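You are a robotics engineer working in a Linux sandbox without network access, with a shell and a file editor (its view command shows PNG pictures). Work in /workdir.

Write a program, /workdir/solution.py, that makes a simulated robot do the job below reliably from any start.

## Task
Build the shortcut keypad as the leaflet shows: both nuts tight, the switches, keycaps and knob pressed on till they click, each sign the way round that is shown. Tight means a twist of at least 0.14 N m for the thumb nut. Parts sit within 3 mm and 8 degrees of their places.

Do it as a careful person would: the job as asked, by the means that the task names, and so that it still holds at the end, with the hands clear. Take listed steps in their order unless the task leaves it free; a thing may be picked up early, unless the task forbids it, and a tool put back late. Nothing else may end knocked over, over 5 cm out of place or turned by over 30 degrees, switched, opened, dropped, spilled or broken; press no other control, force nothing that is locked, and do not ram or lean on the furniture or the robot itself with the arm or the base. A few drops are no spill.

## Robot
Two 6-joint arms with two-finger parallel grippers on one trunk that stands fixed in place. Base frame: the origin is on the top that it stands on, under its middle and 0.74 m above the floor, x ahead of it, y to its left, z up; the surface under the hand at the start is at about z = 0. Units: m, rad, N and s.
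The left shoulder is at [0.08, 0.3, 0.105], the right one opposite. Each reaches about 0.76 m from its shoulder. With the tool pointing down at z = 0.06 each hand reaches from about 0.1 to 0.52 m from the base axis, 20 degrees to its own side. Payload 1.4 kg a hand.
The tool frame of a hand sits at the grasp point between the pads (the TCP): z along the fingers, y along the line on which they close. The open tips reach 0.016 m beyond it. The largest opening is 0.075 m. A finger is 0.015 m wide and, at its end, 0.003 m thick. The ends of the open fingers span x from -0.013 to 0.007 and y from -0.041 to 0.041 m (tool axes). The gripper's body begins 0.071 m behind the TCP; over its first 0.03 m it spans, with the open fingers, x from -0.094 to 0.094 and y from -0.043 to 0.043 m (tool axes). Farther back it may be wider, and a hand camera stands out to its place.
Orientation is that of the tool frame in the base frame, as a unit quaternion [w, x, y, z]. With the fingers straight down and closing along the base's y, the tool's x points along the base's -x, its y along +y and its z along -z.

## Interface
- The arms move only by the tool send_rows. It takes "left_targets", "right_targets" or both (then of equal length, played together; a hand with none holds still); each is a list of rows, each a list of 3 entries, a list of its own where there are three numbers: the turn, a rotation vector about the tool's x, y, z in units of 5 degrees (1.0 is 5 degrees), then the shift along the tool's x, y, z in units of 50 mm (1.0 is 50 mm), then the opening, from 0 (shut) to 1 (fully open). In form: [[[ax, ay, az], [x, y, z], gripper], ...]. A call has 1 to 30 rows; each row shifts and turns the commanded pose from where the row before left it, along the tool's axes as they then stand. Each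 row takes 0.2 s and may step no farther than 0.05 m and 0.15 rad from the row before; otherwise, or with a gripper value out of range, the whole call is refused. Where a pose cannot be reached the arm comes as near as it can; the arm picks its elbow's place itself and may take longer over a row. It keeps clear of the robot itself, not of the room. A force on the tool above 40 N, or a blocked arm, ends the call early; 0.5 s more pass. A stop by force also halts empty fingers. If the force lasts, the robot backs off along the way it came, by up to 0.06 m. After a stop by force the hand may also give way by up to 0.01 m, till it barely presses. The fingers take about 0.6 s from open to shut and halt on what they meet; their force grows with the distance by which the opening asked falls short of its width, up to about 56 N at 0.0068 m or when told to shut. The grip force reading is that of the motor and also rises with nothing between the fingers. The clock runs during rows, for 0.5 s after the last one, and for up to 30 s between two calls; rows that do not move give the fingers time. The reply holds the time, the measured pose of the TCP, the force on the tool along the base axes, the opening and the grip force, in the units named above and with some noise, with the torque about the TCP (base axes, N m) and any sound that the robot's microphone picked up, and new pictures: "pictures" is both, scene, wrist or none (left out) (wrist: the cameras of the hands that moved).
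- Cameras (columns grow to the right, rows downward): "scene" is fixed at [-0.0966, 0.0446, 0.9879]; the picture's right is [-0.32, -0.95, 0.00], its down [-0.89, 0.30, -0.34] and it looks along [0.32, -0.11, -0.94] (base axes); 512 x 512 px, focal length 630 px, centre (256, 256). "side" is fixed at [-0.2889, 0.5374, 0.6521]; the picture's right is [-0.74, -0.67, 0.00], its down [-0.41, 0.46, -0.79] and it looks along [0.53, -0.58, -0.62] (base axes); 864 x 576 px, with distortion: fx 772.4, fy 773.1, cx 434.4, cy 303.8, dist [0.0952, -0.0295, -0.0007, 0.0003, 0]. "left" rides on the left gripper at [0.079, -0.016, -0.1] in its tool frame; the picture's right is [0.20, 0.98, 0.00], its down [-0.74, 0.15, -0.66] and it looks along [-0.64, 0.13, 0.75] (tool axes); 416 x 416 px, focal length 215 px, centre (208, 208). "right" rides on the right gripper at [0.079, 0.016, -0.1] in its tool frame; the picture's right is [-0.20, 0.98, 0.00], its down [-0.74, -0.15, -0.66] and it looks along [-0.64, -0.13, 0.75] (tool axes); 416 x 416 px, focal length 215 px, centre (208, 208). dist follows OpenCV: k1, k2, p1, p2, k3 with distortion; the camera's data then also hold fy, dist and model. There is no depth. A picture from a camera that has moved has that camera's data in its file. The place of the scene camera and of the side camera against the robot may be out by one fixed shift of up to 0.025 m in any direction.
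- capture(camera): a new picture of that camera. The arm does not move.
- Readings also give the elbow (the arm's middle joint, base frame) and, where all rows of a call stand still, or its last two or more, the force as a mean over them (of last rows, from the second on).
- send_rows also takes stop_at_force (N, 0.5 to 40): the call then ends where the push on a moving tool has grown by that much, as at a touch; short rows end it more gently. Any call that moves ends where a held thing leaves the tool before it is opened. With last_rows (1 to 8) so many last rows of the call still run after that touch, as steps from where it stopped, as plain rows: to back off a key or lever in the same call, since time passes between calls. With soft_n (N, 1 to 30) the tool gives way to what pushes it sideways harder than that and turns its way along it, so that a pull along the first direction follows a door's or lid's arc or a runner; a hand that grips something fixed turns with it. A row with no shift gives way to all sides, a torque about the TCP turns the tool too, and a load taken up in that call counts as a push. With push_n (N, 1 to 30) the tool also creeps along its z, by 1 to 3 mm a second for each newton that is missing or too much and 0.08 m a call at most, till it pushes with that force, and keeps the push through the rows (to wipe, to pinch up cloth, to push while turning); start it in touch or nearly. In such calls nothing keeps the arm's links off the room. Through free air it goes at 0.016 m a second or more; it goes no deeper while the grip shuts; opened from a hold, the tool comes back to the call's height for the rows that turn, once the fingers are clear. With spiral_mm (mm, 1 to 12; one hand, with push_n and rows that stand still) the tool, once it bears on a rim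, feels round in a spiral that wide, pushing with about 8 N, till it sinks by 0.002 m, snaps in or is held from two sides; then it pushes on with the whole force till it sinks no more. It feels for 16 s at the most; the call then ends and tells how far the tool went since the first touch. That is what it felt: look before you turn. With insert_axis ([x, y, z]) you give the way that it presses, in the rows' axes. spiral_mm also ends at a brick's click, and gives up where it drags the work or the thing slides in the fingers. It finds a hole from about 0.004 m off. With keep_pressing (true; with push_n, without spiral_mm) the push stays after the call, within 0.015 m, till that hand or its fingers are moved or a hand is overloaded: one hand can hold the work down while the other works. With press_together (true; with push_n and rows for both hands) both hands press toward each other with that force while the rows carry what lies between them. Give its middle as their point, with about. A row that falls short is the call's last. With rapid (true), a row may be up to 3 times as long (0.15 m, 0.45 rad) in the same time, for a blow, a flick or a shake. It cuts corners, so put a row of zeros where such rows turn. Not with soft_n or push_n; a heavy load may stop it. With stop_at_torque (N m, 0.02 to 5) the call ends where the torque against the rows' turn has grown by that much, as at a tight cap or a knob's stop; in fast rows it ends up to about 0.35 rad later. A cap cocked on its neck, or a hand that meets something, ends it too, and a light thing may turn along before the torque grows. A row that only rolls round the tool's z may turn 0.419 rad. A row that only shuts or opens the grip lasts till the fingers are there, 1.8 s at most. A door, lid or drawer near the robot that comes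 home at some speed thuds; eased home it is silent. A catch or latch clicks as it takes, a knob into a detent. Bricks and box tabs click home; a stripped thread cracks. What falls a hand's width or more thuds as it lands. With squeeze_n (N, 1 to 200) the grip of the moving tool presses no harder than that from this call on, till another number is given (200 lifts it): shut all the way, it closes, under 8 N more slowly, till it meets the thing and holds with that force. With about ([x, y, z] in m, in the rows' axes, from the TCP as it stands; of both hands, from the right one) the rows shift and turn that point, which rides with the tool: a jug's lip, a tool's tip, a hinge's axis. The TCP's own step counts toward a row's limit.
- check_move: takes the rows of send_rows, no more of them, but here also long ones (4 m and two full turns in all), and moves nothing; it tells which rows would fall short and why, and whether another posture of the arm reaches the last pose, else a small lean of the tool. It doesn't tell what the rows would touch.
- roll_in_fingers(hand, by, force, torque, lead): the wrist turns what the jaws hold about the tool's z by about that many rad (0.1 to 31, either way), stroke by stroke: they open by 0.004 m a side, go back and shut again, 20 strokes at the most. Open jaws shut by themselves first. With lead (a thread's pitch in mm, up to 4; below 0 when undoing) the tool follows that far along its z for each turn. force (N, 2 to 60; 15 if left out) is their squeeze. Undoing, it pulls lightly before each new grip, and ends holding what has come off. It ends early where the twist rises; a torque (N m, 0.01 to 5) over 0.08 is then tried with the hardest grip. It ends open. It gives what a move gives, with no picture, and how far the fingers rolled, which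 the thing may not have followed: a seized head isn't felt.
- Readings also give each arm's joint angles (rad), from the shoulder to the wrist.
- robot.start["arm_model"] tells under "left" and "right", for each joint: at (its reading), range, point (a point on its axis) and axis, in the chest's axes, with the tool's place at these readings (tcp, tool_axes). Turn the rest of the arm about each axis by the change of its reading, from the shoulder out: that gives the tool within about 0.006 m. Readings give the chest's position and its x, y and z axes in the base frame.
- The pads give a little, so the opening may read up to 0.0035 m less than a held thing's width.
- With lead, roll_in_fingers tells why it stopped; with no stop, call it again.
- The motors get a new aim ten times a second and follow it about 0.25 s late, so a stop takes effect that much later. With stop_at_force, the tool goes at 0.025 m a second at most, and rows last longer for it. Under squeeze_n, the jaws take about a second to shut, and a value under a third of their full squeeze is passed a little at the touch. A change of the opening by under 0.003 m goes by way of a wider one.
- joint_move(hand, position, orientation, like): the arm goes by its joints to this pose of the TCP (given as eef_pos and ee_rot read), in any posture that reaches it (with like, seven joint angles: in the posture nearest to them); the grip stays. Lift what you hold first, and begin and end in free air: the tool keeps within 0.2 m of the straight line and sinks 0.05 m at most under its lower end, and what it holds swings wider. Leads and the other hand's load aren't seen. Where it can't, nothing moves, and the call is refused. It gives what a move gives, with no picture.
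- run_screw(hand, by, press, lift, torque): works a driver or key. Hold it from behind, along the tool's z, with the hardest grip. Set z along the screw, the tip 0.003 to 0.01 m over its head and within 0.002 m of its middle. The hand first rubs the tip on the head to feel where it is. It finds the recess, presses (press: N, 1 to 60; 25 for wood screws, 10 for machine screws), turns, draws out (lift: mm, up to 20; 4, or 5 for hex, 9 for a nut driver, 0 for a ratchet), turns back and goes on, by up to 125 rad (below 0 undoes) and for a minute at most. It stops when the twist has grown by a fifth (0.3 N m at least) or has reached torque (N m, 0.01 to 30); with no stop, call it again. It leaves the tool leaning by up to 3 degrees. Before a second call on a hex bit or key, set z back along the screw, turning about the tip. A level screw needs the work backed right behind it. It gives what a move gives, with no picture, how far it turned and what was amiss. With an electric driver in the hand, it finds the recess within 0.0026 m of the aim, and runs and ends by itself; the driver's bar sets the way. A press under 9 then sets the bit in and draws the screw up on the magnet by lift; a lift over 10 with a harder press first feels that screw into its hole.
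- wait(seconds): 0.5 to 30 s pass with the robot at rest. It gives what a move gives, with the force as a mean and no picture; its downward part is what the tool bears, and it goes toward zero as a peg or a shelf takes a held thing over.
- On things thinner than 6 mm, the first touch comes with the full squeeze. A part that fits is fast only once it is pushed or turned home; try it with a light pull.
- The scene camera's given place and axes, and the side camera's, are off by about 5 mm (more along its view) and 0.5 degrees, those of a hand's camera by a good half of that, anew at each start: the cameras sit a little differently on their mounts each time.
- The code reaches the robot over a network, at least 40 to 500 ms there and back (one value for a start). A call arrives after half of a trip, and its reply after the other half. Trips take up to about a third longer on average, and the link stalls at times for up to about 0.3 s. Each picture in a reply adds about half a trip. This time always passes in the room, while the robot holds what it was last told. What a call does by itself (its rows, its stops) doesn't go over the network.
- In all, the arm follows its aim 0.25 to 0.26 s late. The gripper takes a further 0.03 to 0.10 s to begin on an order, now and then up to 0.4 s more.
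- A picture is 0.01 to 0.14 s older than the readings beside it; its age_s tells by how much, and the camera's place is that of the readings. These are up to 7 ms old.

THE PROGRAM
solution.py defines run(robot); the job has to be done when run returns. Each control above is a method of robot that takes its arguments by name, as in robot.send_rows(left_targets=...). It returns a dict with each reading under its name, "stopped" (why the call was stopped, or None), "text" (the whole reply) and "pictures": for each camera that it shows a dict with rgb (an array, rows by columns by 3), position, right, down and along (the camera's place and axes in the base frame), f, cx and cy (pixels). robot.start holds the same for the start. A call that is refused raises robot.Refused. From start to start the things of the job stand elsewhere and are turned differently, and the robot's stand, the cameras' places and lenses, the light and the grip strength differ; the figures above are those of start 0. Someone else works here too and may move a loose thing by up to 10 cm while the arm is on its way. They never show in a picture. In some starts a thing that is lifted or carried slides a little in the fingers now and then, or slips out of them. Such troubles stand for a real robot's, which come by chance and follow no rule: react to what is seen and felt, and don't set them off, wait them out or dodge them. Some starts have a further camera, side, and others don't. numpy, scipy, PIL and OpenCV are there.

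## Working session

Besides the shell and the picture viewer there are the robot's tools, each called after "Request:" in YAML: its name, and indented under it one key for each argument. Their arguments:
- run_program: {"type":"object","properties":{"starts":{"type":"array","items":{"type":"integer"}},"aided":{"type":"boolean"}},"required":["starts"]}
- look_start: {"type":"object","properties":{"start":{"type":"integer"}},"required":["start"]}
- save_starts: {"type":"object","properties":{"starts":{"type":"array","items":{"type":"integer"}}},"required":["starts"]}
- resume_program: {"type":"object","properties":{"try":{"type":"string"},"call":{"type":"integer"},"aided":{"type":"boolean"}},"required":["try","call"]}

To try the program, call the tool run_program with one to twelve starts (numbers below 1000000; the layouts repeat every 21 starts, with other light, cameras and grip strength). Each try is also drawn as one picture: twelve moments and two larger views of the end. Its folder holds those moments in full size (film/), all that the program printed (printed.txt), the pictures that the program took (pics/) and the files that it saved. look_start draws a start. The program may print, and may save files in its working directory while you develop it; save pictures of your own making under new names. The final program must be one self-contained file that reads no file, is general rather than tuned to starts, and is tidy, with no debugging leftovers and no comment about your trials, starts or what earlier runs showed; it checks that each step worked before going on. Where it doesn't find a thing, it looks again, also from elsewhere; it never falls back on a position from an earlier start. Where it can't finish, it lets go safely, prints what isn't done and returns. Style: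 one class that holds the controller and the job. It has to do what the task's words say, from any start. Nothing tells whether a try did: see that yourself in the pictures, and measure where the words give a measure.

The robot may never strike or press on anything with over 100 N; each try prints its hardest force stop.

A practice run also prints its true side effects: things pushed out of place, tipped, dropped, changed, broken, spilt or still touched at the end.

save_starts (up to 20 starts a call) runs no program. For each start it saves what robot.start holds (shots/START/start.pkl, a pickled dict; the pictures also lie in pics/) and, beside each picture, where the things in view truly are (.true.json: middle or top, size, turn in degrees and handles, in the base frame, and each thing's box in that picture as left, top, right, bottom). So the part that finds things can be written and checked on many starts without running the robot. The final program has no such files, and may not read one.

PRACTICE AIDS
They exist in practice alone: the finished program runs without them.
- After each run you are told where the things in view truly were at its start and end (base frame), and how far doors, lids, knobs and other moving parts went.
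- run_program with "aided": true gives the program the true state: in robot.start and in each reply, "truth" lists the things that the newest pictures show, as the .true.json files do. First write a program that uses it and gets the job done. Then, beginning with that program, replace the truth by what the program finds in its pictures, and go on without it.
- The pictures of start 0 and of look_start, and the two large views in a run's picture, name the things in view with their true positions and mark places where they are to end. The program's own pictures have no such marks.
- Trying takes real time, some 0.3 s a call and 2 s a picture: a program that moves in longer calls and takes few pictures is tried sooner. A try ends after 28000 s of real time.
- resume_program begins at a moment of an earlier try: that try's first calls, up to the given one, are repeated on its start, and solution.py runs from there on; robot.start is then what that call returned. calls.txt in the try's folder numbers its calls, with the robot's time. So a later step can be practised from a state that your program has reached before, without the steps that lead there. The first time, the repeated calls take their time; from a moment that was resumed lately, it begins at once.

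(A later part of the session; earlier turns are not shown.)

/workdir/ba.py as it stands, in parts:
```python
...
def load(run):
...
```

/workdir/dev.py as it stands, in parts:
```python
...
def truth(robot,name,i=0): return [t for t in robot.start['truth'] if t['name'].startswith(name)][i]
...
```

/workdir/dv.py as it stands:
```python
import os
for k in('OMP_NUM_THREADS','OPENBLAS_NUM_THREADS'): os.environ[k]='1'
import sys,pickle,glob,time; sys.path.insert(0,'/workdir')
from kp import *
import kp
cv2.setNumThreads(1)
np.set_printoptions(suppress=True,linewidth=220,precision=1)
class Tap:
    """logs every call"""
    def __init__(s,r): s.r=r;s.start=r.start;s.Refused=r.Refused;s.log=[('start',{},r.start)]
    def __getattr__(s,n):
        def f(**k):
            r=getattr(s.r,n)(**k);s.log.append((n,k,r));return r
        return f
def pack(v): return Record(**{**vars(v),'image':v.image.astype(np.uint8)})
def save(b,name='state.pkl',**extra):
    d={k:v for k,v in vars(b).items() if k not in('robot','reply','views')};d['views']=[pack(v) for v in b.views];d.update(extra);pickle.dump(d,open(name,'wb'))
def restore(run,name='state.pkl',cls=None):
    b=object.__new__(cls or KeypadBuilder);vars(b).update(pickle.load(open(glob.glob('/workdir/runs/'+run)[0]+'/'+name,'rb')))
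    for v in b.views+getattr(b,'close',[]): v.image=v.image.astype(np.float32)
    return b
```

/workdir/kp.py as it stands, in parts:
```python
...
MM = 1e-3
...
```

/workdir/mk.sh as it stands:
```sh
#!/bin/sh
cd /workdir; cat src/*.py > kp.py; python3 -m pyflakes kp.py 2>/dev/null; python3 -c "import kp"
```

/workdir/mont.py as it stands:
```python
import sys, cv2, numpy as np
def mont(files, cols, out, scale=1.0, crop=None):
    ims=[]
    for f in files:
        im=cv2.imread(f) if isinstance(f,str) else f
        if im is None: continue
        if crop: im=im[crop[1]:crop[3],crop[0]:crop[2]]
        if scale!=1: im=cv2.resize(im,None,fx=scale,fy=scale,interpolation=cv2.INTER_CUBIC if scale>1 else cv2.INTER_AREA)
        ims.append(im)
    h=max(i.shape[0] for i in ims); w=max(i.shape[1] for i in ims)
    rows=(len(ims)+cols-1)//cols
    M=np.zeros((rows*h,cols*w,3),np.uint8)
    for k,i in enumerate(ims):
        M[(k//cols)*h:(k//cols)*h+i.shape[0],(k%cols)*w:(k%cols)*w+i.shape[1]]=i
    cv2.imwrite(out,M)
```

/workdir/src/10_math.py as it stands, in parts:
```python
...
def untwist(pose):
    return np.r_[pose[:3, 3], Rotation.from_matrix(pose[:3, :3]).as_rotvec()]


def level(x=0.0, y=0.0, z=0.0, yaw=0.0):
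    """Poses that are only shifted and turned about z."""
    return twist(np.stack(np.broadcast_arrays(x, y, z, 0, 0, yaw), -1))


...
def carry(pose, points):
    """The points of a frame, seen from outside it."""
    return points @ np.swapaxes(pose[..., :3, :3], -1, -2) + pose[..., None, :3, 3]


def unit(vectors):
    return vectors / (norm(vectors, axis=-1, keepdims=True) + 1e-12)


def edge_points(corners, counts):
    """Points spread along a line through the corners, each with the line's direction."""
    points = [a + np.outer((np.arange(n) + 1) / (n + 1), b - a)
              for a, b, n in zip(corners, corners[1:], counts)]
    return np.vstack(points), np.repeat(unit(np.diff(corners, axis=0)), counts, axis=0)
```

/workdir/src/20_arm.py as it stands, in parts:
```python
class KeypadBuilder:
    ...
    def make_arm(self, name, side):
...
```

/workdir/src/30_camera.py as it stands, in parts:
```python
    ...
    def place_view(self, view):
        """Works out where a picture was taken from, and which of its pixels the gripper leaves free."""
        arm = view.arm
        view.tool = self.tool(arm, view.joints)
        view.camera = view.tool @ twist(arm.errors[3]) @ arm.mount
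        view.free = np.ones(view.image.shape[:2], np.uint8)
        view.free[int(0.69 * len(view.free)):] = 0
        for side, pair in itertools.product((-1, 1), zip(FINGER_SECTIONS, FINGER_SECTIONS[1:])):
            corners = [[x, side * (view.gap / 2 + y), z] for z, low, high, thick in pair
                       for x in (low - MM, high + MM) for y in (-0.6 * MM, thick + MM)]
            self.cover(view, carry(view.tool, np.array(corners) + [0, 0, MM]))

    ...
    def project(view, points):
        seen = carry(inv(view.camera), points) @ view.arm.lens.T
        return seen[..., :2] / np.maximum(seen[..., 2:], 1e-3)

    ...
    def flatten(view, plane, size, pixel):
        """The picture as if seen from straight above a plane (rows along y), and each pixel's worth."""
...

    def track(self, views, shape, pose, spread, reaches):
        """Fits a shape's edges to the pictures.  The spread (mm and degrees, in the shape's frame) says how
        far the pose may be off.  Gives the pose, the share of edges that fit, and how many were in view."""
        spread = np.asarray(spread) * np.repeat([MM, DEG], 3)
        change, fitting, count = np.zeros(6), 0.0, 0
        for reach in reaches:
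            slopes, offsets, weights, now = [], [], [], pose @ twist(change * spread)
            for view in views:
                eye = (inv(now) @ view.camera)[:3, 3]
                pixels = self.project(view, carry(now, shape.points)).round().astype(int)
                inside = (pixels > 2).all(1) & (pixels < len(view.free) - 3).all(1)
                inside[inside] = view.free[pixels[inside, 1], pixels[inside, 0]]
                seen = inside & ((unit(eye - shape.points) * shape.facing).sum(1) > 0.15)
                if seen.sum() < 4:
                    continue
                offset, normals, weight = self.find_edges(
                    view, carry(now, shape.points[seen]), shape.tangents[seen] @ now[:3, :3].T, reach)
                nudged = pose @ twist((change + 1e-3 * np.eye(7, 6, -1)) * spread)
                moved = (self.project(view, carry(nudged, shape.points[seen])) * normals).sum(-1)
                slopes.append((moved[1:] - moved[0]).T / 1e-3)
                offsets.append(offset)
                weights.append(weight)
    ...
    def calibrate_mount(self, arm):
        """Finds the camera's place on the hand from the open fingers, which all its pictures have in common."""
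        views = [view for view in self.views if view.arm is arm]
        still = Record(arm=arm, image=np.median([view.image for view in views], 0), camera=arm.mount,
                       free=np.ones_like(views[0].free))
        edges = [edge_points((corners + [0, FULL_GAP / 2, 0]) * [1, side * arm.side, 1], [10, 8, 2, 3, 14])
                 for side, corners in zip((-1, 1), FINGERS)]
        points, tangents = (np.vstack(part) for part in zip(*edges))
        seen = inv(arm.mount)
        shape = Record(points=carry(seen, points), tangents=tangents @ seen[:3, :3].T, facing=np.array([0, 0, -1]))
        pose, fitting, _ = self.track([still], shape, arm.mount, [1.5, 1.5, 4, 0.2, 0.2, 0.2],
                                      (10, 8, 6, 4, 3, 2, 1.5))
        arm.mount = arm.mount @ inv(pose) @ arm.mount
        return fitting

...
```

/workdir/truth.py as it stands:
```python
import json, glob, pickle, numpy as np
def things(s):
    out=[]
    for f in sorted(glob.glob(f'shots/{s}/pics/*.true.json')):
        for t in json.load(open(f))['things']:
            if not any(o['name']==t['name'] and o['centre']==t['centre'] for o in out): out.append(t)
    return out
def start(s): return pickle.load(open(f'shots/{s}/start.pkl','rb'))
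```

View /workdir/view/a.png

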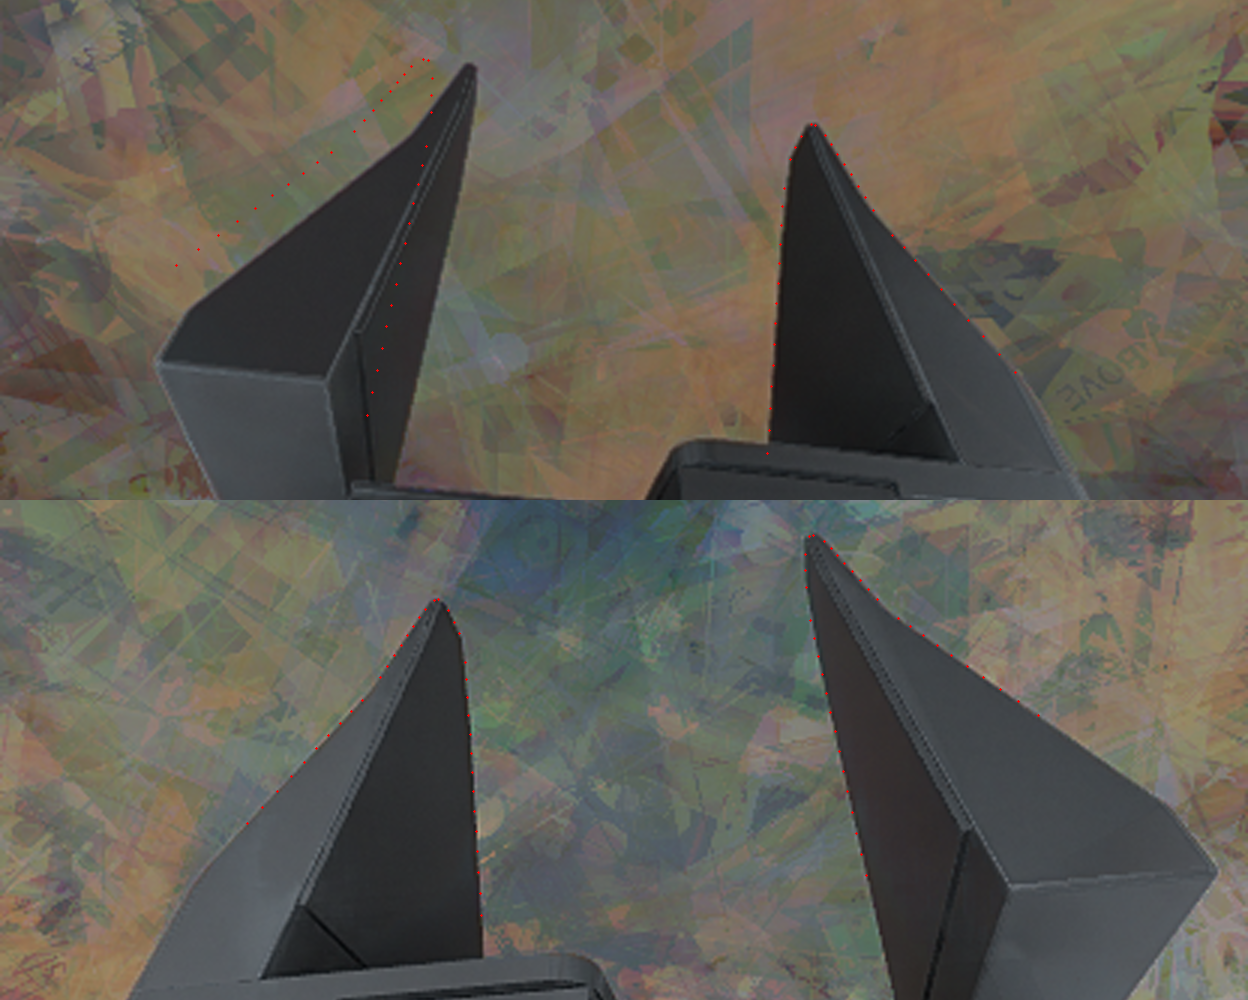

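```bash
cd /workdir; python3 - <<'E'
s=open('src/30_camera.py').read()
s=s.replace('''    def track(self, views''','''    def visible(self, view, shape, poses):
        """The pixels of a shape's edge points at these poses, and which of them the camera can see."""
        pixels = self.project(view, carry(poses, shape.points)).clip(0, len(view.free) - 1)
        column, row = np.moveaxis(pixels.round().astype(int), -1, 0)
        eyes = (inv(poses) @ view.camera)[..., None, :3, 3]
        return pixels, view.free[row, column] & ((unit(eyes - shape.points) * shape.facing).sum(-1) > 0.15)

    def score(self, views, shape, poses, blur=1.0):
        """How well a shape's edges lie on the pictures' edges at each of the poses, from 0 to 1."""
        total, count = 0.0, 0.2 * len(shape.points)
        for view in views:
            smooth = cv2.GaussianBlur(view.image, (0, 0), blur) * blur
            pixels, seen = self.visible(view, shape, poses)
            along = unit(self.project(view, carry(poses, shape.points + 1e-4 * shape.tangents)) - pixels)
            down, right = (cv2.remap(slope, pixels.astype(np.float32), None, cv2.INTER_LINEAR)
                           for slope in np.gradient(smooth, axis=(0, 1)))
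            across = norm(right * along[..., 1:] - down * along[..., :1], axis=-1)
            aslant = norm(right * along[..., :1] + down * along[..., 1:], axis=-1)
            total = total + (seen * across / (across + 2 * aslant + 5)).sum(-1)
            count = count + seen.sum(-1)
        return total / count

    def search(self, views, shape, poses, spread, blur=1.0):
        """Fits a shape from the best of many rough poses."""
        scores = np.concatenate([self.score(views, shape, part, blur)
                                 for part in np.array_split(poses, len(poses) // 2000 + 1)])
        fits = [self.track(views, shape, poses[i], spread, (4, 3, 2, 1.5, 1.5)) for i in np.argsort(-scores)[:4]]
        return max(fits, key=lambda fit: fit[1])

    def track(self, views''')
s=s.replace('''                eye = (inv(now) @ view.camera)[:3, 3]
                pixels = self.project(view, carry(now, shape.points)).round().astype(int)
                inside = (pixels > 2).all(1) & (pixels < len(view.free) - 3).all(1)
                inside[inside] = view.free[pixels[inside, 1], pixels[inside, 0]]
                seen = inside & ((unit(eye - shape.points) * shape.facing).sum(1) > 0.15)
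''','''                seen = self.visible(view, shape, now)[1] > 0
''')
s=s.replace('''        view.free = np.ones(view.image.shape[:2], np.uint8)
        view.free[int(0.69 * len(view.free)):] = 0
''','''        view.free = np.zeros(view.image.shape[:2], np.uint8)
        view.free[3:int(0.69 * len(view.free)), 3:-3] = 1
''')
s=s.replace('''        pose, fitting, _ = self.track([still], shape, arm.mount, [1.5, 1.5, 4, 0.2, 0.2, 0.2],
                                      (10, 8, 6, 4, 3, 2, 1.5))
''','''        shifts = level(*grid(span(4.5, 0.75), span(4.5, 0.75), span(12, 1.5)) * MM)
        pose, fitting, _ = self.search([still], shape, arm.mount @ shifts, [1, 1, 3, 0.2, 0.2, 0.2], 1.5)
''')
open('src/30_camera.py','w').write(s)
s=open('src/10_math.py').read()
s=s.replace('''def edge_points''','''def span(half, step):
    """Even steps from -half to half."""
    return np.linspace(-half, half, 2 * round(half / step) + 1)


def grid(*ranges):
    """All combinations of the ranges' values, one row for each range."""
    return np.reshape(np.meshgrid(*ranges, indexing='ij'), (len(ranges), -1))


def edge_points''')
open('src/10_math.py','w').write(s)
E
./mk.sh; cat > a2.py <<'E'
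from dv import *
import truth
meds=pickle.load(open('meds.pkl','rb'));print(type(meds),len(meds), list(meds)[:3] if isinstance(meds,dict) else '')
b=restore('036*');b.robot=Record(start=truth.start(0))
for i,arm in enumerate(b.arms):
    m=b.make_arm(arm.name,arm.side).mount;arm.mount=m.copy();t=time.time()
    print(b.calibrate_mount(arm),untwist(inv(m)@arm.mount)*1e3,time.time()-t)
E
python3 a2.py
```

```text
<class 'list'> 22 
0.87554437 [-3.5 -0.7 -7.9  4.9 -5.1 -5.6] 0.3390946388244629
0.88067174 [ 0.8  1.1  3.9 -4.8  0.4 -0. ] 0.32087063789367676
```

Request:
run_program:
  starts: [64,65,66,67,68,69,70,71,72,73,74,75]
  aided: true

```text
start 64: the program ran to its end; ended at 209 s after 102 calls; force stops 0; side effects: none; picture: runs/037_start64/film.png
truly, at the start (base frame, m): keypad base middle [0.118, -0.071, 0.019], turned 93.0 degrees; circuit board middle [0.346, -0.059, 0.019], turned -87.0 degrees; switch plate middle [0.435, -0.059, 0.012], turned -91.0 degrees; thumb nut middle [0.439, 0.083, 0.007], turned -23.0 degrees; thumb nut middle [0.153, 0.262, 0.007], turned 134.0 degrees; red key switch middle [0.228, 0.185, 0.008], turned -138.0 degrees; blue key switch middle [0.187, -0.191, 0.008], turned -149.0 degrees; yellow key switch middle [0.242, -0.004, 0.008], turned 76.0 degrees; green key switch middle [0.333, 0.195, 0.008], turned -159.0 degrees; brown key switch middle [0.384, 0.224, 0.008], turned 126.0 degrees; teal keycap middle [0.031, -0.102, 0.006], turned 130.0 degrees; orange keycap middle [0.441, -0.281, 0.006], turned 76.0 degrees; purple keycap middle [0.195, -0.046, 0.006], turned 128.0 degrees; pink keycap middle [0.242, -0.353, 0.006], turned 48.0 degrees; cream keycap middle [0.286, -0.296,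 0.006], turned -52.0 degrees; knurled knob middle [0.227, -0.131, 0.009], turned 48.0 degrees
truly, at the end (base frame, m): keypad base middle [0.118, -0.071, 0.019], turned 93.0 degrees; circuit board middle [0.346, -0.059, 0.019], turned -87.0 degrees; switch plate middle [0.435, -0.059, 0.012], turned -91.0 degrees; thumb nut middle [0.439, 0.083, 0.007], turned -23.0 degrees; thumb nut middle [0.153, 0.262, 0.007], turned 134.0 degrees; red key switch middle [0.228, 0.185, 0.008], turned -138.0 degrees; blue key switch middle [0.187, -0.191, 0.008], turned -149.0 degrees; yellow key switch middle [0.242, -0.004, 0.008], turned 76.0 degrees; green key switch middle [0.333, 0.195, 0.008], turned -159.0 degrees; brown key switch middle [0.449, 0.249, 0.008], turned 127.0 degrees; teal keycap middle [0.031, -0.102, 0.006], turned 130.0 degrees; orange keycap middle [0.441, -0.281, 0.006], turned 76.0 degrees; purple keycap middle [0.195, -0.046, 0.006], turned 128.0 degrees; pink keycap middle [0.242, -0.353, 0.006], turned 48.0 degrees; cream keycap middle [0.286, -0.296, 0.006], turned -52.0 degrees; knurled knob middle [0.227, -0.131, 0.009], turned 48.0 degrees
[0.8899999856948853, 0.8700000047683716] 0.51 16s
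[]

start 65: the program ran to its end; ended at 190 s after 102 calls; force stops 0; side effects: none; picture: runs/037_start65/film.png
truly, at the start (base frame, m): keypad base middle [0.234, -0.091, 0.019], turned -98.0 degrees; circuit board middle [0.354, -0.097, 0.019], turned -87.0 degrees; switch plate middle [0.45, -0.099, 0.012], turned -83.0 degrees; thumb nut middle [0.293, 0.19, 0.007], turned 117.0 degrees; thumb nut middle [0.172, 0.1, 0.007], turned -40.0 degrees; red key switch middle [0.343, 0.067, 0.008], turned 141.0 degrees; blue key switch middle [0.152, -0.017, 0.008], turned 84.0 degrees; yellow key switch middle [0.224, 0.099, 0.008], turned 83.0 degrees; green key switch middle [0.44, 0.115, 0.008], turned 96.0 degrees; brown key switch middle [0.329, 0.243, 0.008], turned 48.0 degrees; teal keycap middle [0.147, -0.178, 0.006], turned 31.0 degrees; orange keycap middle [0.207, -0.33, 0.006], turned 109.0 degrees; purple keycap middle [0.094, -0.134, 0.006], turned 49.0 degrees; pink keycap middle [0.428, -0.251, 0.006], turned 31.0 degrees; cream keycap middle [0.338, -0.415, 0.006], turned -48.0 degrees; knurled knob middle [0.3, -0.303, 0.009], turned -97.0 degrees
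truly, at the end (base frame, m): keypad base middle [0.234, -0.091, 0.019], turned -98.0 degrees; circuit board middle [0.354, -0.097, 0.019], turned -87.0 degrees; switch plate middle [0.45, -0.099, 0.012], turned -83.0 degrees; thumb nut middle [0.293, 0.19, 0.007], turned 117.0 degrees; thumb nut middle [0.172, 0.1, 0.007], turned -40.0 degrees; red key switch middle [0.441, 0.051, 0.008], turned 143.0 degrees; blue key switch middle [0.152, -0.017, 0.008], turned 84.0 degrees; yellow key switch middle [0.224, 0.099, 0.008], turned 83.0 degrees; green key switch middle [0.44, 0.115, 0.008], turned 96.0 degrees; brown key switch middle [0.329, 0.243, 0.008], turned 48.0 degrees; teal keycap middle [0.147, -0.178, 0.006], turned 31.0 degrees; orange keycap middle [0.207, -0.33, 0.006], turned 109.0 degrees; purple keycap middle [0.094, -0.134, 0.006], turned 49.0 degrees; pink keycap middle [0.428, -0.251, 0.006], turned 31.0 degrees; cream keycap middle [0.338, -0.415, 0.006], turned -48.0 degrees; knurled knob middle [0.3, -0.303, 0.009], turned -97.0 degrees
[0.8700000047683716, 0.8199999928474426] 0.64 17s
[]

start 66: the program ran to its end; ended at 171 s after 107 calls; force stops 0; side effects: none; picture: runs/037_start66/film.png
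truly, at the start (base frame, m): keypad base middle [0.215, -0.013, 0.019], turned -87.0 degrees; circuit board middle [0.343, 0.266, 0.009], turned 151.0 degrees; switch plate middle [0.399, -0.056, 0.012], turned -88.0 degrees; thumb nut middle [0.297, 0.13, 0.007], turned -127.0 degrees; thumb nut middle [0.247, 0.15, 0.007], turned -113.0 degrees; red key switch middle [0.347, 0.103, 0.008], turned 162.0 degrees; blue key switch middle [0.14, -0.02, 0.008], turned 60.0 degrees; yellow key switch middle [-0.004, 0.209, 0.008], turned -40.0 degrees; green key switch middle [0.285, 0.035, 0.008], turned -79.0 degrees; brown key switch middle [0.158, 0.153, 0.008], turned 165.0 degrees; teal keycap middle [0.36, -0.271, 0.006], turned -172.0 degrees; orange keycap middle [0.285, 0.07, 0.006], turned 109.0 degrees; purple keycap middle [0.121, -0.098, 0.006], turned 162.0 degrees; pink keycap middle [0.04, -0.077, 0.006], turned 85.0 degrees; cream keycap middle [0.248, -0.26, 0.006], turned -138.0 degrees; knurled knob middle [0.15, -0.26, 0.009], turned 16.0 degrees
truly, at the end (base frame, m): keypad base middle [0.215, -0.013, 0.019], turned -87.0 degrees; circuit board middle [0.428, 0.266, 0.009], turned 151.0 degrees; switch plate middle [0.399, -0.056, 0.012], turned -88.0 degrees; thumb nut middle [0.297, 0.13, 0.007], turned -127.0 degrees; thumb nut middle [0.247, 0.15, 0.007], turned -113.0 degrees; red key switch middle [0.347, 0.103, 0.008], turned 162.0 degrees; blue key switch middle [0.14, -0.02, 0.008], turned 60.0 degrees; yellow key switch middle [-0.004, 0.209, 0.008], turned -40.0 degrees; green key switch middle [0.285, 0.035, 0.008], turned -79.0 degrees; brown key switch middle [0.158, 0.153, 0.008], turned 165.0 degrees; teal keycap middle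 [0.36, -0.271, 0.006], turned -172.0 degrees; orange keycap middle [0.285, 0.07, 0.006], turned 109.0 degrees; purple keycap middle [0.121, -0.098, 0.006], turned 162.0 degrees; pink keycap middle [0.04, -0.077, 0.006], turned 85.0 degrees; cream keycap middle [0.248, -0.26, 0.006], turned -138.0 degrees; knurled knob middle [0.15, -0.26, 0.009], turned 16.0 degrees
[0.6800000071525574, 0.8299999833106995] 0.57 12s
[]

start 67: the program ran to its end; ended at 164 s after 92 calls; force stops 0; side effects: none; picture: runs/037_start67/film.png
truly, at the start (base frame, m): keypad base middle [0.197, -0.121, 0.019], turned -1.0 degrees; circuit board middle [0.377, 0.032, 0.015], turned -106.0 degrees; switch plate middle [0.419, -0.099, 0.012], turned -89.0 degrees; thumb nut middle [0.237, 0.086, 0.007], turned 18.0 degrees; thumb nut middle [0.295, 0.24, 0.007], turned 139.0 degrees; red key switch middle [0.125, -0.007, 0.008], turned 159.0 degrees; blue key switch middle [0.282, -0.271, 0.008], turned -159.0 degrees; yellow key switch middle [0.288, -0.045, 0.008], turned -152.0 degrees; green key switch middle [0.107, 0.137, 0.008], turned 30.0 degrees; brown key switch middle [0.298, 0.002, 0.008], turned 175.0 degrees; teal keycap middle [0.123, -0.385, 0.006], turned 31.0 degrees; orange keycap middle [0.171, -0.305, 0.006], turned -69.0 degrees; purple keycap middle [0.247, -0.031, 0.006], turned -33.0 degrees; pink keycap middle [0.144, -0.261, 0.006], turned -88.0 degrees; cream keycap middle [0.178, -0.216, 0.006], turned 90.0 degrees; knurled knob middle [0.225, -0.36, 0.009], turned -159.0 degrees
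truly, at the end (base frame, m): keypad base middle [0.197, -0.121, 0.019], turned -1.0 degrees; circuit board middle [0.377, 0.032, 0.015], turned -106.0 degrees; switch plate middle [0.419, -0.099, 0.012], turned -89.0 degrees; thumb nut middle [0.237, 0.086, 0.007], turned 18.0 degrees; thumb nut middle [0.295, 0.24, 0.007], turned 139.0 degrees; red key switch middle [0.125, -0.007, 0.008], turned 159.0 degrees; blue key switch middle [0.282, -0.271, 0.008], turned -159.0 degrees; yellow key switch middle [0.288, -0.045, 0.008], turned -152.0 degrees; green key switch middle [0.107, 0.137, 0.008], turned 30.0 degrees; brown key switch middle [0.298, 0.002, 0.008], turned 175.0 degrees; teal keycap middle [0.123, -0.385, 0.006], turned 31.0 degrees; orange keycap middle [0.171, -0.305, 0.006], turned -69.0 degrees; purple keycap middle [0.247, -0.031, 0.006], turned -33.0 degrees; pink keycap middle [0.144, -0.261, 0.006], turned -88.0 degrees; cream keycap middle [0.178, -0.216, 0.006], turned 90.0 degrees; knurled knob middle [0.278, -0.383, 0.009], turned -145.0 degrees
[0.800000011920929, 0.8199999928474426] 0.66 18s
[]

start 68: the program ran to its end; ended at 167 s after 87 calls; force stops 0; side effects: none; picture: runs/037_start68/film.png
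truly, at the start (base frame, m): keypad base middle [0.226, 0.323, 0.019], turned -85.0 degrees; circuit board middle [0.166, 0.101, 0.009], turned -148.0 degrees; switch plate middle [0.44, 0.339, 0.012], turned -89.0 degrees; thumb nut middle [0.312, 0.394, 0.007], turned -63.0 degrees; thumb nut middle [0.329, 0.445, 0.007], turned 32.0 degrees; red key switch middle [0.363, 0.407, 0.008], turned 175.0 degrees; blue key switch middle [0.269, 0.542, 0.008], turned 44.0 degrees; yellow key switch middle [0.028, 0.488, 0.008], turned 165.0 degrees; green key switch middle [0.416, 0.571, 0.008], turned -122.0 degrees; brown key switch middle [0.143, 0.243, 0.008], turned 34.0 degrees; teal keycap middle [0.381, 0.151, 0.006], turned -118.0 degrees; orange keycap middle [0.413, 0.023, 0.006], turned 80.0 degrees; purple keycap middle [0.302, 0.027, 0.006], turned -105.0 degrees; pink keycap middle [0.11, 0.376, 0.006], turned 3.0 degrees; cream keycap middle [0.435, 0.146, 0.006], turned -101.0 degrees; knurled knob middle [0.336, 0.145, 0.009], turned -81.0 degrees
truly, at the end (base frame, m): keypad base middle [0.226, 0.323, 0.019], turned -85.0 degrees; circuit board middle [0.166, 0.101, 0.009], turned -148.0 degrees; switch plate middle [0.44, 0.339, 0.012], turned -89.0 degrees; thumb nut middle [0.312, 0.394, 0.007], turned -63.0 degrees; thumb nut middle [0.329, 0.445, 0.007], turned 32.0 degrees; red key switch middle [0.363, 0.407, 0.008], turned 175.0 degrees; blue key switch middle [0.269, 0.542, 0.008], turned 44.0 degrees; yellow key switch middle [0.028, 0.488, 0.008], turned 165.0 degrees; green key switch middle [0.416, 0.571, 0.008], turned -122.0 degrees; brown key switch middle [0.143, 0.243, 0.008], turned 34.0 degrees; teal keycap middle [0.381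, 0.151, 0.006], turned -118.0 degrees; orange keycap middle [0.413, 0.023, 0.006], turned 80.0 degrees; purple keycap middle [0.302, 0.027, 0.006], turned -105.0 degrees; pink keycap middle [0.11, 0.376, 0.006], turned 3.0 degrees; cream keycap middle [0.435, 0.146, 0.006], turned -101.0 degrees; knurled knob middle [0.336, 0.145, 0.009], turned -81.0 degrees
[0.8399999737739563, 0.8700000047683716] 0.71 15s
[]

start 69: the program ran to its end; ended at 158 s after 82 calls; force stops 0; side effects: none; picture: runs/037_start69/film.png
truly, at the start (base frame, m): keypad base middle [0.263, -0.046, 0.019], turned -93.0 degrees; circuit board middle [0.347, 0.0, 0.019], turned -90.0 degrees; switch plate middle [0.42, 0.008, 0.012], turned -87.0 degrees; thumb nut middle [0.12, 0.158, 0.007], turned 100.0 degrees; thumb nut middle [0.134, 0.327, 0.007], turned 157.0 degrees; red key switch middle [0.296, 0.275, 0.008], turned -45.0 degrees; blue key switch middle [0.35, 0.2, 0.008], turned -9.0 degrees; yellow key switch middle [0.171, 0.258, 0.008], turned -158.0 degrees; green key switch middle [0.338, 0.135, 0.008], turned 4.0 degrees; brown key switch middle [0.147, 0.081, 0.008], turned 124.0 degrees; teal keycap middle [0.099, -0.16, 0.006], turned -95.0 degrees; orange keycap middle [0.155, -0.298, 0.006], turned -67.0 degrees; purple keycap middle [0.289, 0.137, 0.006], turned -104.0 degrees; pink keycap middle [0.059, -0.102, 0.006], turned -94.0 degrees; cream keycap middle [0.139, -0.062, 0.006], turned -23.0 degrees; knurled knob middle [0.242, -0.22, 0.009], turned -172.0 degrees
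truly, at the end (base frame, m): keypad base middle [0.263, -0.046, 0.019], turned -93.0 degrees; circuit board middle [0.347, 0.0, 0.019], turned -90.0 degrees; switch plate middle [0.42, 0.008, 0.012], turned -87.0 degrees; thumb nut middle [0.12, 0.158, 0.007], turned 100.0 degrees; thumb nut middle [0.134, 0.327, 0.007], turned 157.0 degrees; red key switch middle [0.296, 0.275, 0.008], turned -45.0 degrees; blue key switch middle [0.35, 0.2, 0.008], turned -9.0 degrees; yellow key switch middle [0.171, 0.258, 0.008], turned -158.0 degrees; green key switch middle [0.338, 0.135, 0.008], turned 4.0 degrees; brown key switch middle [0.147, 0.081, 0.008], turned 124.0 degrees; teal keycap middle [0.099, -0.16, 0.006], turned -95.0 degrees; orange keycap middle [0.155, -0.298, 0.006], turned -67.0 degrees; purple keycap middle [0.289, 0.137, 0.006], turned -104.0 degrees; pink keycap middle [0.059, -0.102, 0.006], turned -94.0 degrees; cream keycap middle [0.139, -0.062, 0.006], turned -23.0 degrees; knurled knob middle [0.242, -0.22, 0.009], turned -172.0 degrees
[0.9200000166893005, 0.8799999952316284] 0.61 23s
[]

start 70: the program ran to its end; ended at 179 s after 92 calls; force stops 0; side effects: none; picture: runs/037_start70/film.png
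truly, at the start (base frame, m): keypad base middle [0.248, 0.164, 0.019], turned -88.0 degrees; circuit board middle [0.362, 0.27, 0.018], turned 74.0 degrees; switch plate middle [0.424, 0.194, 0.012], turned -97.0 degrees; thumb nut middle [0.11, 0.218, 0.007], turned -30.0 degrees; thumb nut middle [0.165, 0.267, 0.007], turned -56.0 degrees; red key switch middle [0.158, 0.127, 0.008], turned 171.0 degrees; blue key switch middle [0.222, 0.328, 0.008], turned -24.0 degrees; yellow key switch middle [0.398, 0.485, 0.008], turned 75.0 degrees; green key switch middle [0.451, 0.34, 0.008], turned -58.0 degrees; brown key switch middle [0.183, 0.445, 0.008], turned -142.0 degrees; teal keycap middle [0.317, 0.036, 0.006], turned 131.0 degrees; orange keycap middle [0.249, 0.0, 0.006], turned 75.0 degrees; purple keycap middle [0.401, -0.021, 0.006], turned -180.0 degrees; pink keycap middle [0.221, -0.098, 0.006], turned 108.0 degrees; cream keycap middle [0.046, 0.159, 0.006], turned -148.0 degrees; knurled knob middle [0.119, -0.013, 0.009], turned 148.0 degrees
truly, at the end (base frame, m): keypad base middle [0.248, 0.164, 0.019], turned -88.0 degrees; circuit board middle [0.362, 0.27, 0.018], turned 74.0 degrees; switch plate middle [0.424, 0.194, 0.012], turned -97.0 degrees; thumb nut middle [0.11, 0.218, 0.007], turned -30.0 degrees; thumb nut middle [0.165, 0.267, 0.007], turned -56.0 degrees; red key switch middle [0.158, 0.127, 0.008], turned 171.0 degrees; blue key switch middle [0.222, 0.328, 0.008], turned -24.0 degrees; yellow key switch middle [0.327, 0.425, 0.008], turned 77.0 degrees; green key switch middle [0.451, 0.34, 0.008], turned -58.0 degrees; brown key switch middle [0.183, 0.445, 0.008], turned -142.0 degrees; teal keycap middle [0.317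, 0.036, 0.006], turned 131.0 degrees; orange keycap middle [0.249, 0.0, 0.006], turned 75.0 degrees; purple keycap middle [0.401, -0.021, 0.006], turned -180.0 degrees; pink keycap middle [0.221, -0.098, 0.006], turned 108.0 degrees; cream keycap middle [0.046, 0.159, 0.006], turned -148.0 degrees; knurled knob middle [0.119, -0.013, 0.009], turned 148.0 degrees
[0.7300000190734863, 0.8399999737739563] 0.68 18s
[]

start 71: the program ran to its end; ended at 188 s after 92 calls; force stops 0; side effects: none; picture: runs/037_start71/film.png
truly, at the start (base frame, m): keypad base middle [0.245, -0.097, 0.019], turned -88.0 degrees; circuit board middle [0.347, -0.05, 0.019], turned -90.0 degrees; switch plate middle [0.444, -0.081, 0.012], turned -91.0 degrees; thumb nut middle [0.156, -0.057, 0.007], turned -140.0 degrees; thumb nut middle [0.171, 0.258, 0.007], turned -149.0 degrees; red key switch middle [0.336, 0.105, 0.008], turned 78.0 degrees; blue key switch middle [0.416, 0.086, 0.008], turned 12.0 degrees; yellow key switch middle [0.044, 0.104, 0.008], turned 140.0 degrees; green key switch middle [0.457, 0.051, 0.008], turned 83.0 degrees; brown key switch middle [0.306, 0.195, 0.008], turned 145.0 degrees; teal keycap middle [0.415, -0.248, 0.006], turned -149.0 degrees; orange keycap middle [0.226, -0.363, 0.006], turned 136.0 degrees; purple keycap middle [0.317, -0.233, 0.006], turned 66.0 degrees; pink keycap middle [0.149, -0.106, 0.006], turned -177.0 degrees; cream keycap middle [0.37, -0.318, 0.006], turned 175.0 degrees; knurled knob middle [0.249, -0.278, 0.009], turned 130.0 degrees
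truly, at the end (base frame, m): keypad base middle [0.245, -0.097, 0.019], turned -88.0 degrees; circuit board middle [0.347, -0.05, 0.019], turned -90.0 degrees; switch plate middle [0.444, -0.081, 0.012], turned -91.0 degrees; thumb nut middle [0.156, -0.057, 0.007], turned -140.0 degrees; thumb nut middle [0.171, 0.258, 0.007], turned -149.0 degrees; red key switch middle [0.336, 0.105, 0.008], turned 78.0 degrees; blue key switch middle [0.416, 0.086, 0.008], turned 12.0 degrees; yellow key switch middle [0.044, 0.104, 0.008], turned 140.0 degrees; green key switch middle [0.457, 0.051, 0.008], turned 83.0 degrees; brown key switch middle [0.306, 0.195, 0.008], turned 145.0 degrees; teal keycap middle [0.415, -0.248, 0.006], turned -149.0 degrees; orange keycap middle [0.226, -0.363, 0.006], turned 136.0 degrees; purple keycap middle [0.317, -0.233, 0.006], turned 66.0 degrees; pink keycap middle [0.149, -0.106, 0.006], turned -177.0 degrees; cream keycap middle [0.37, -0.318, 0.006], turned 175.0 degrees; knurled knob middle [0.249, -0.278, 0.009], turned 130.0 degrees
[0.8700000047683716, 0.8600000143051147] 0.57 16s
[]

start 72: the program ran to its end; ended at 201 s after 102 calls; force stops 0; side effects: none; picture: runs/037_start72/film.png
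truly, at the start (base frame, m): keypad base middle [0.239, -0.114, 0.019], turned -91.0 degrees; circuit board middle [0.366, 0.194, 0.009], turned 88.0 degrees; switch plate middle [0.436, -0.097, 0.012], turned -99.0 degrees; thumb nut middle [0.271, 0.144, 0.007], turned 61.0 degrees; thumb nut middle [0.21, 0.037, 0.007], turned 147.0 degrees; red key switch middle [0.13, 0.013, 0.008], turned -80.0 degrees; blue key switch middle [0.282, 0.034, 0.008], turned 146.0 degrees; yellow key switch middle [0.132, -0.058, 0.008], turned -81.0 degrees; green key switch middle [0.196, 0.185, 0.008], turned 50.0 degrees; brown key switch middle [0.152, 0.129, 0.008], turned 8.0 degrees; teal keycap middle [0.388, -0.314, 0.006], turned -107.0 degrees; orange keycap middle [0.15, -0.184, 0.006], turned -102.0 degrees; purple keycap middle [0.172, -0.233, 0.006], turned -76.0 degrees; pink keycap middle [0.166, -0.32, 0.006], turned 54.0 degrees; cream keycap middle [0.295, -0.338, 0.006], turned 145.0 degrees; knurled knob middle [0.338, -0.175, 0.009], turned -53.0 degrees
truly, at the end (base frame, m): keypad base middle [0.239, -0.114, 0.019], turned -91.0 degrees; circuit board middle [0.366, 0.194, 0.009], turned 88.0 degrees; switch plate middle [0.436, -0.097, 0.012], turned -99.0 degrees; thumb nut middle [0.271, 0.144, 0.007], turned 61.0 degrees; thumb nut middle [0.21, 0.037, 0.007], turned 147.0 degrees; red key switch middle [0.13, 0.013, 0.008], turned -80.0 degrees; blue key switch middle [0.282, 0.034, 0.008], turned 146.0 degrees; yellow key switch middle [0.132, -0.058, 0.008], turned -81.0 degrees; green key switch middle [0.196, 0.185, 0.008], turned 50.0 degrees; brown key switch middle [0.152, 0.129, 0.008], turned 8.0 degrees; teal keycap middle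 [0.388, -0.314, 0.006], turned -107.0 degrees; orange keycap middle [0.15, -0.184, 0.006], turned -102.0 degrees; purple keycap middle [0.172, -0.233, 0.006], turned -76.0 degrees; pink keycap middle [0.166, -0.32, 0.006], turned 54.0 degrees; cream keycap middle [0.285, -0.272, 0.006], turned 148.0 degrees; knurled knob middle [0.338, -0.175, 0.009], turned -53.0 degrees
[0.8999999761581421, 0.8299999833106995] 0.61 18s
[]

start 73: the program ran to its end; ended at 170 s after 97 calls; force stops 0; side effects: none; picture: runs/037_start73/film.png
truly, at the start (base frame, m): keypad base middle [0.246, 0.096, 0.019], turned -91.0 degrees; circuit board middle [0.38, 0.178, 0.017], turned 73.0 degrees; switch plate middle [0.429, 0.093, 0.012], turned -93.0 degrees; thumb nut middle [0.239, 0.367, 0.007], turned -111.0 degrees; thumb nut middle [0.116, 0.243, 0.007], turned 99.0 degrees; red key switch middle [0.231, 0.43, 0.008], turned -119.0 degrees; blue key switch middle [0.3, 0.349, 0.008], turned 20.0 degrees; yellow key switch middle [0.219, 0.242, 0.008], turned 117.0 degrees; green key switch middle [0.151, 0.341, 0.008], turned 16.0 degrees; brown key switch middle [0.27, 0.307, 0.008], turned -2.0 degrees; teal keycap middle [0.195, -0.076, 0.006], turned 63.0 degrees; orange keycap middle [0.23, -0.237, 0.006], turned -108.0 degrees; purple keycap middle [0.078, -0.132, 0.006], turned -36.0 degrees; pink keycap middle [0.321, -0.15, 0.006], turned 155.0 degrees; cream keycap middle [0.277, -0.095, 0.006], turned 152.0 degrees; knurled knob middle [0.351, -0.073, 0.009], turned 125.0 degrees
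truly, at the end (base frame, m): keypad base middle [0.246, 0.096, 0.019], turned -91.0 degrees; circuit board middle [0.38, 0.178, 0.017], turned 73.0 degrees; switch plate middle [0.429, 0.093, 0.012], turned -93.0 degrees; thumb nut middle [0.239, 0.367, 0.007], turned -111.0 degrees; thumb nut middle [0.116, 0.243, 0.007], turned 99.0 degrees; red key switch middle [0.231, 0.43, 0.008], turned -119.0 degrees; blue key switch middle [0.3, 0.349, 0.008], turned 20.0 degrees; yellow key switch middle [0.219, 0.242, 0.008], turned 117.0 degrees; green key switch middle [0.151, 0.341, 0.008], turned 16.0 degrees; brown key switch middle [0.27, 0.307, 0.008], turned -2.0 degrees; teal keycap middle [0.195, -0.076, 0.006], turned 63.0 degrees; orange keycap middle [0.23, -0.237, 0.006], turned -108.0 degrees; purple keycap middle [0.078, -0.132, 0.006], turned -36.0 degrees; pink keycap middle [0.321, -0.15, 0.006], turned 155.0 degrees; cream keycap middle [0.277, -0.095, 0.006], turned 152.0 degrees; knurled knob middle [0.351, -0.073, 0.009], turned 125.0 degrees
[0.8100000023841858, 0.8999999761581421] 0.6 22s
[]

start 74: the program ran to its end; ended at 199 s after 97 calls; force stops 0; side effects: none; picture: runs/037_start74/film.png
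truly, at the start (base frame, m): keypad base middle [0.232, -0.081, 0.019], turned -77.0 degrees; circuit board middle [0.352, -0.102, 0.019], turned -95.0 degrees; switch plate middle [0.455, -0.108, 0.01], turned -85.0 degrees; thumb nut middle [0.045, 0.073, 0.007], turned 32.0 degrees; thumb nut middle [0.341, 0.089, 0.007], turned -116.0 degrees; red key switch middle [0.234, -0.259, 0.008], turned -53.0 degrees; blue key switch middle [0.417, 0.141, 0.008], turned -136.0 degrees; yellow key switch middle [0.312, 0.141, 0.008], turned -30.0 degrees; green key switch middle [0.104, 0.176, 0.008], turned -142.0 degrees; brown key switch middle [0.16, 0.108, 0.008], turned 77.0 degrees; teal keycap middle [0.137, -0.035, 0.006], turned 95.0 degrees; orange keycap middle [0.26, -0.38, 0.006], turned 161.0 degrees; purple keycap middle [0.139, -0.246, 0.006], turned -72.0 degrees; pink keycap middle [0.289, -0.229, 0.006], turned 1.0 degrees; cream keycap middle [0.397, -0.317, 0.006], turned -53.0 degrees; knurled knob middle [0.116, -0.15, 0.009], turned -84.0 degrees
truly, at the end (base frame, m): keypad base middle [0.232, -0.081, 0.019], turned -77.0 degrees; circuit board middle [0.352, -0.102, 0.019], turned -95.0 degrees; switch plate middle [0.455, -0.108, 0.01], turned -85.0 degrees; thumb nut middle [0.045, 0.073, 0.007], turned 32.0 degrees; thumb nut middle [0.341, 0.089, 0.007], turned -116.0 degrees; red key switch middle [0.234, -0.259, 0.008], turned -53.0 degrees; blue key switch middle [0.417, 0.141, 0.008], turned -136.0 degrees; yellow key switch middle [0.312, 0.141, 0.008], turned -30.0 degrees; green key switch middle [0.104, 0.176, 0.008], turned -142.0 degrees; brown key switch middle [0.16, 0.108, 0.008], turned 77.0 degrees; teal keycap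 middle [0.137, -0.035, 0.006], turned 95.0 degrees; orange keycap middle [0.26, -0.38, 0.006], turned 161.0 degrees; purple keycap middle [0.139, -0.246, 0.006], turned -72.0 degrees; pink keycap middle [0.289, -0.229, 0.006], turned 1.0 degrees; cream keycap middle [0.397, -0.317, 0.006], turned -53.0 degrees; knurled knob middle [0.116, -0.15, 0.009], turned -84.0 degrees
[0.8899999856948853, 0.8899999856948853] 0.5 21s
[]

start 75: the program ran to its end; ended at 199 s after 102 calls; force stops 0; side effects: none; picture: runs/037_start75/film.png
truly, at the start (base frame, m): keypad base middle [0.266, 0.108, 0.019], turned -88.0 degrees; circuit board middle [0.35, 0.091, 0.019], turned -93.0 degrees; switch plate middle [0.427, 0.1, 0.012], turned -90.0 degrees; thumb nut middle [0.27, 0.317, 0.007], turned 86.0 degrees; thumb nut middle [0.172, 0.367, 0.007], turned -2.0 degrees; red key switch middle [0.192, 0.245, 0.008], turned 68.0 degrees; blue key switch middle [0.414, 0.313, 0.008], turned -66.0 degrees; yellow key switch middle [0.274, 0.262, 0.008], turned 55.0 degrees; green key switch middle [0.325, 0.375, 0.008], turned -124.0 degrees; brown key switch middle [0.368, 0.376, 0.008], turned 18.0 degrees; teal keycap middle [0.161, 0.078, 0.006], turned -172.0 degrees; orange keycap middle [0.143, 0.145, 0.006], turned 105.0 degrees; purple keycap middle [0.332, -0.051, 0.006], turned 90.0 degrees; pink keycap middle [0.104, 0.096, 0.006], turned -47.0 degrees; cream keycap middle [0.068, -0.136, 0.006], turned 161.0 degrees; knurled knob middle [0.149, -0.084, 0.009], turned 171.0 degrees
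truly, at the end (base frame, m): keypad base middle [0.266, 0.108, 0.019], turned -88.0 degrees; circuit board middle [0.35, 0.091, 0.019], turned -93.0 degrees; switch plate middle [0.427, 0.1, 0.012], turned -90.0 degrees; thumb nut middle [0.216, 0.323, 0.007], turned 92.0 degrees; thumb nut middle [0.172, 0.367, 0.007], turned -2.0 degrees; red key switch middle [0.192, 0.245, 0.008], turned 68.0 degrees; blue key switch middle [0.414, 0.313, 0.008], turned -66.0 degrees; yellow key switch middle [0.274, 0.262, 0.008], turned 55.0 degrees; green key switch middle [0.325, 0.375, 0.008], turned -124.0 degrees; brown key switch middle [0.368, 0.376, 0.008], turned 18.0 degrees; teal keycap middle [0.161, 0.078, 0.006], turned -172.0 degrees; orange keycap middle [0.143, 0.145, 0.006], turned 105.0 degrees; purple keycap middle [0.332, -0.051, 0.006], turned 90.0 degrees; pink keycap middle [0.104, 0.096, 0.006], turned -47.0 degrees; cream keycap middle [0.068, -0.136, 0.006], turned 161.0 degrees; knurled knob middle [0.149, -0.084, 0.009], turned 171.0 degrees
[0.8600000143051147, 0.7599999904632568] 0.62 22s
[]
```

```bash
cd /workdir
cat > a3.py <<'E'
from dv import *
def mosaic(b,views,z=.008,pixel=MM,size=(620,1200),mid=(.25,.05),power=4):
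    tot=0;wt=1e-9
    for v in views:
        im,w=b.flatten(v,level(*mid,z),size,pixel);w=cv2.blur(w,(5,5))*cv2.erode((w>0).astype(np.uint8),np.ones((5,5)));w=w**power;tot=tot+im*w[...,None];wt=wt+w
    return tot/wt[...,None]
if __name__=='__main__':
    ims=[]
    for s in sys.argv[1:]:
        b=restore('03[67]_start'+s);im=mosaic(b,b.views).clip(0,255).astype(np.uint8)
        ims.append(im.transpose(1,0,2)[::-1,::-1])
    cv2.imwrite('view/a.png',np.vstack(ims)[...,::-1])
E
python3 a3.py 67 68
```

```text
(no output)
```

View /workdir/view/a.png

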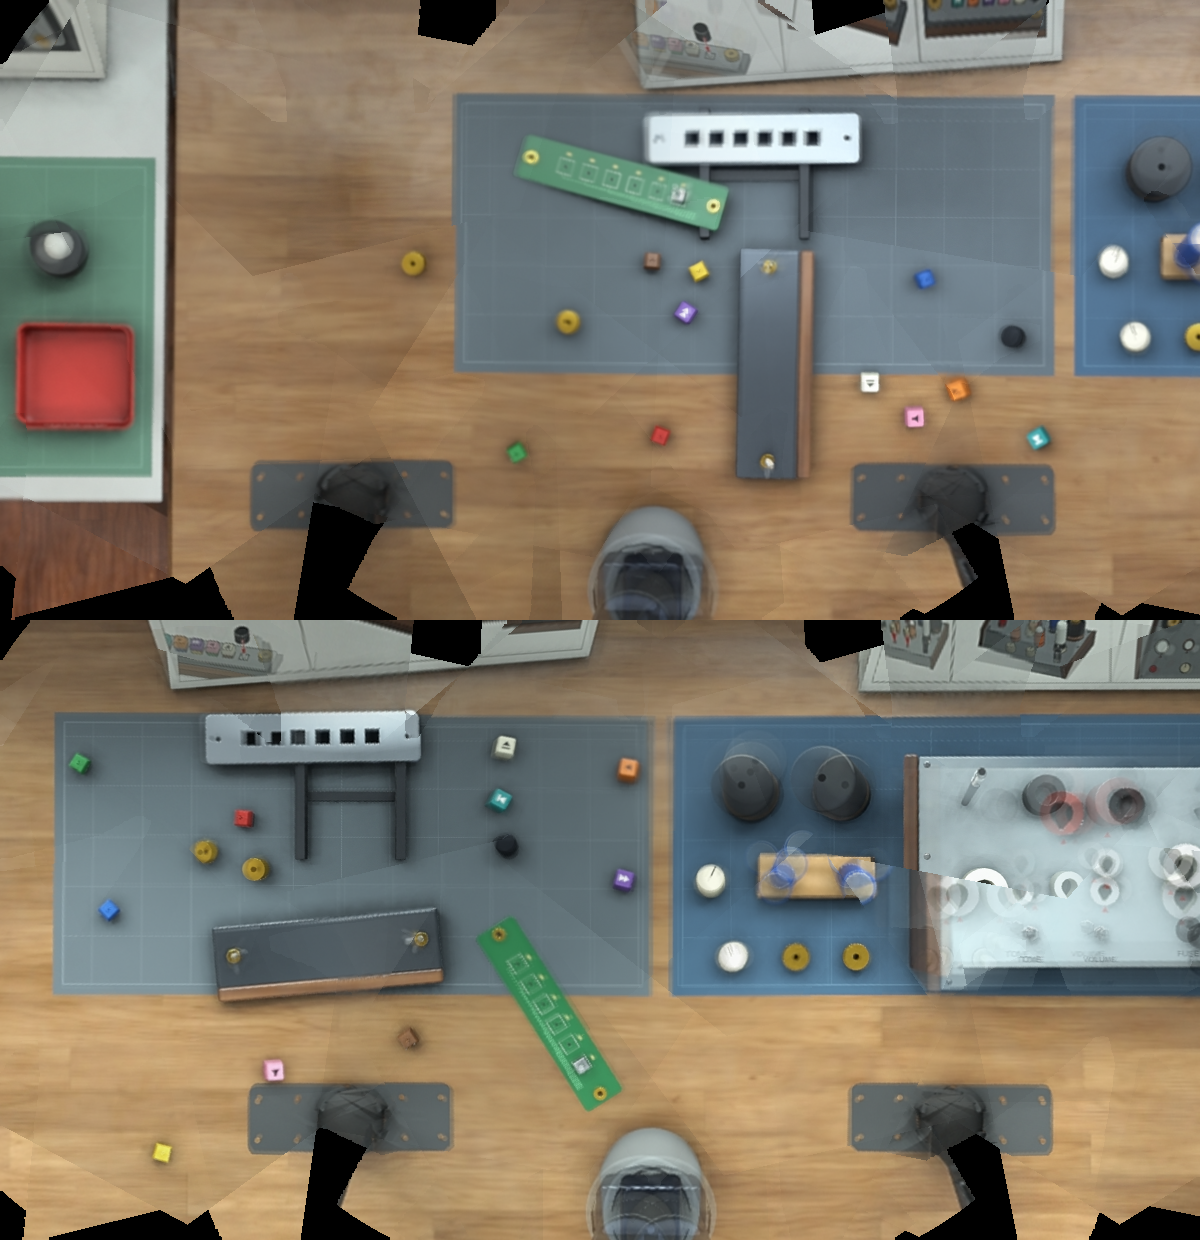

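```bash
cd /workdir; cat > a4.py <<'E'
from a3 import *
from mont import mont
ims=[]
for s in (63,64,65,66,69,70,71,72,73,74,75):
    b=restore('03[67]_start%d'%s);py=[t for t in b.T if 'plate' in t['name']][0]['centre'][1]
    im=mosaic(b,b.views,pixel=1.6*MM,size=(380,540),mid=(.26,py)).clip(0,255).astype(np.uint8)
    ims.append(im.transpose(1,0,2)[::-1,::-1,::-1])
mont(ims,3,'view/a.png')
E
python3 a4.py
```

```text
(no output)
```

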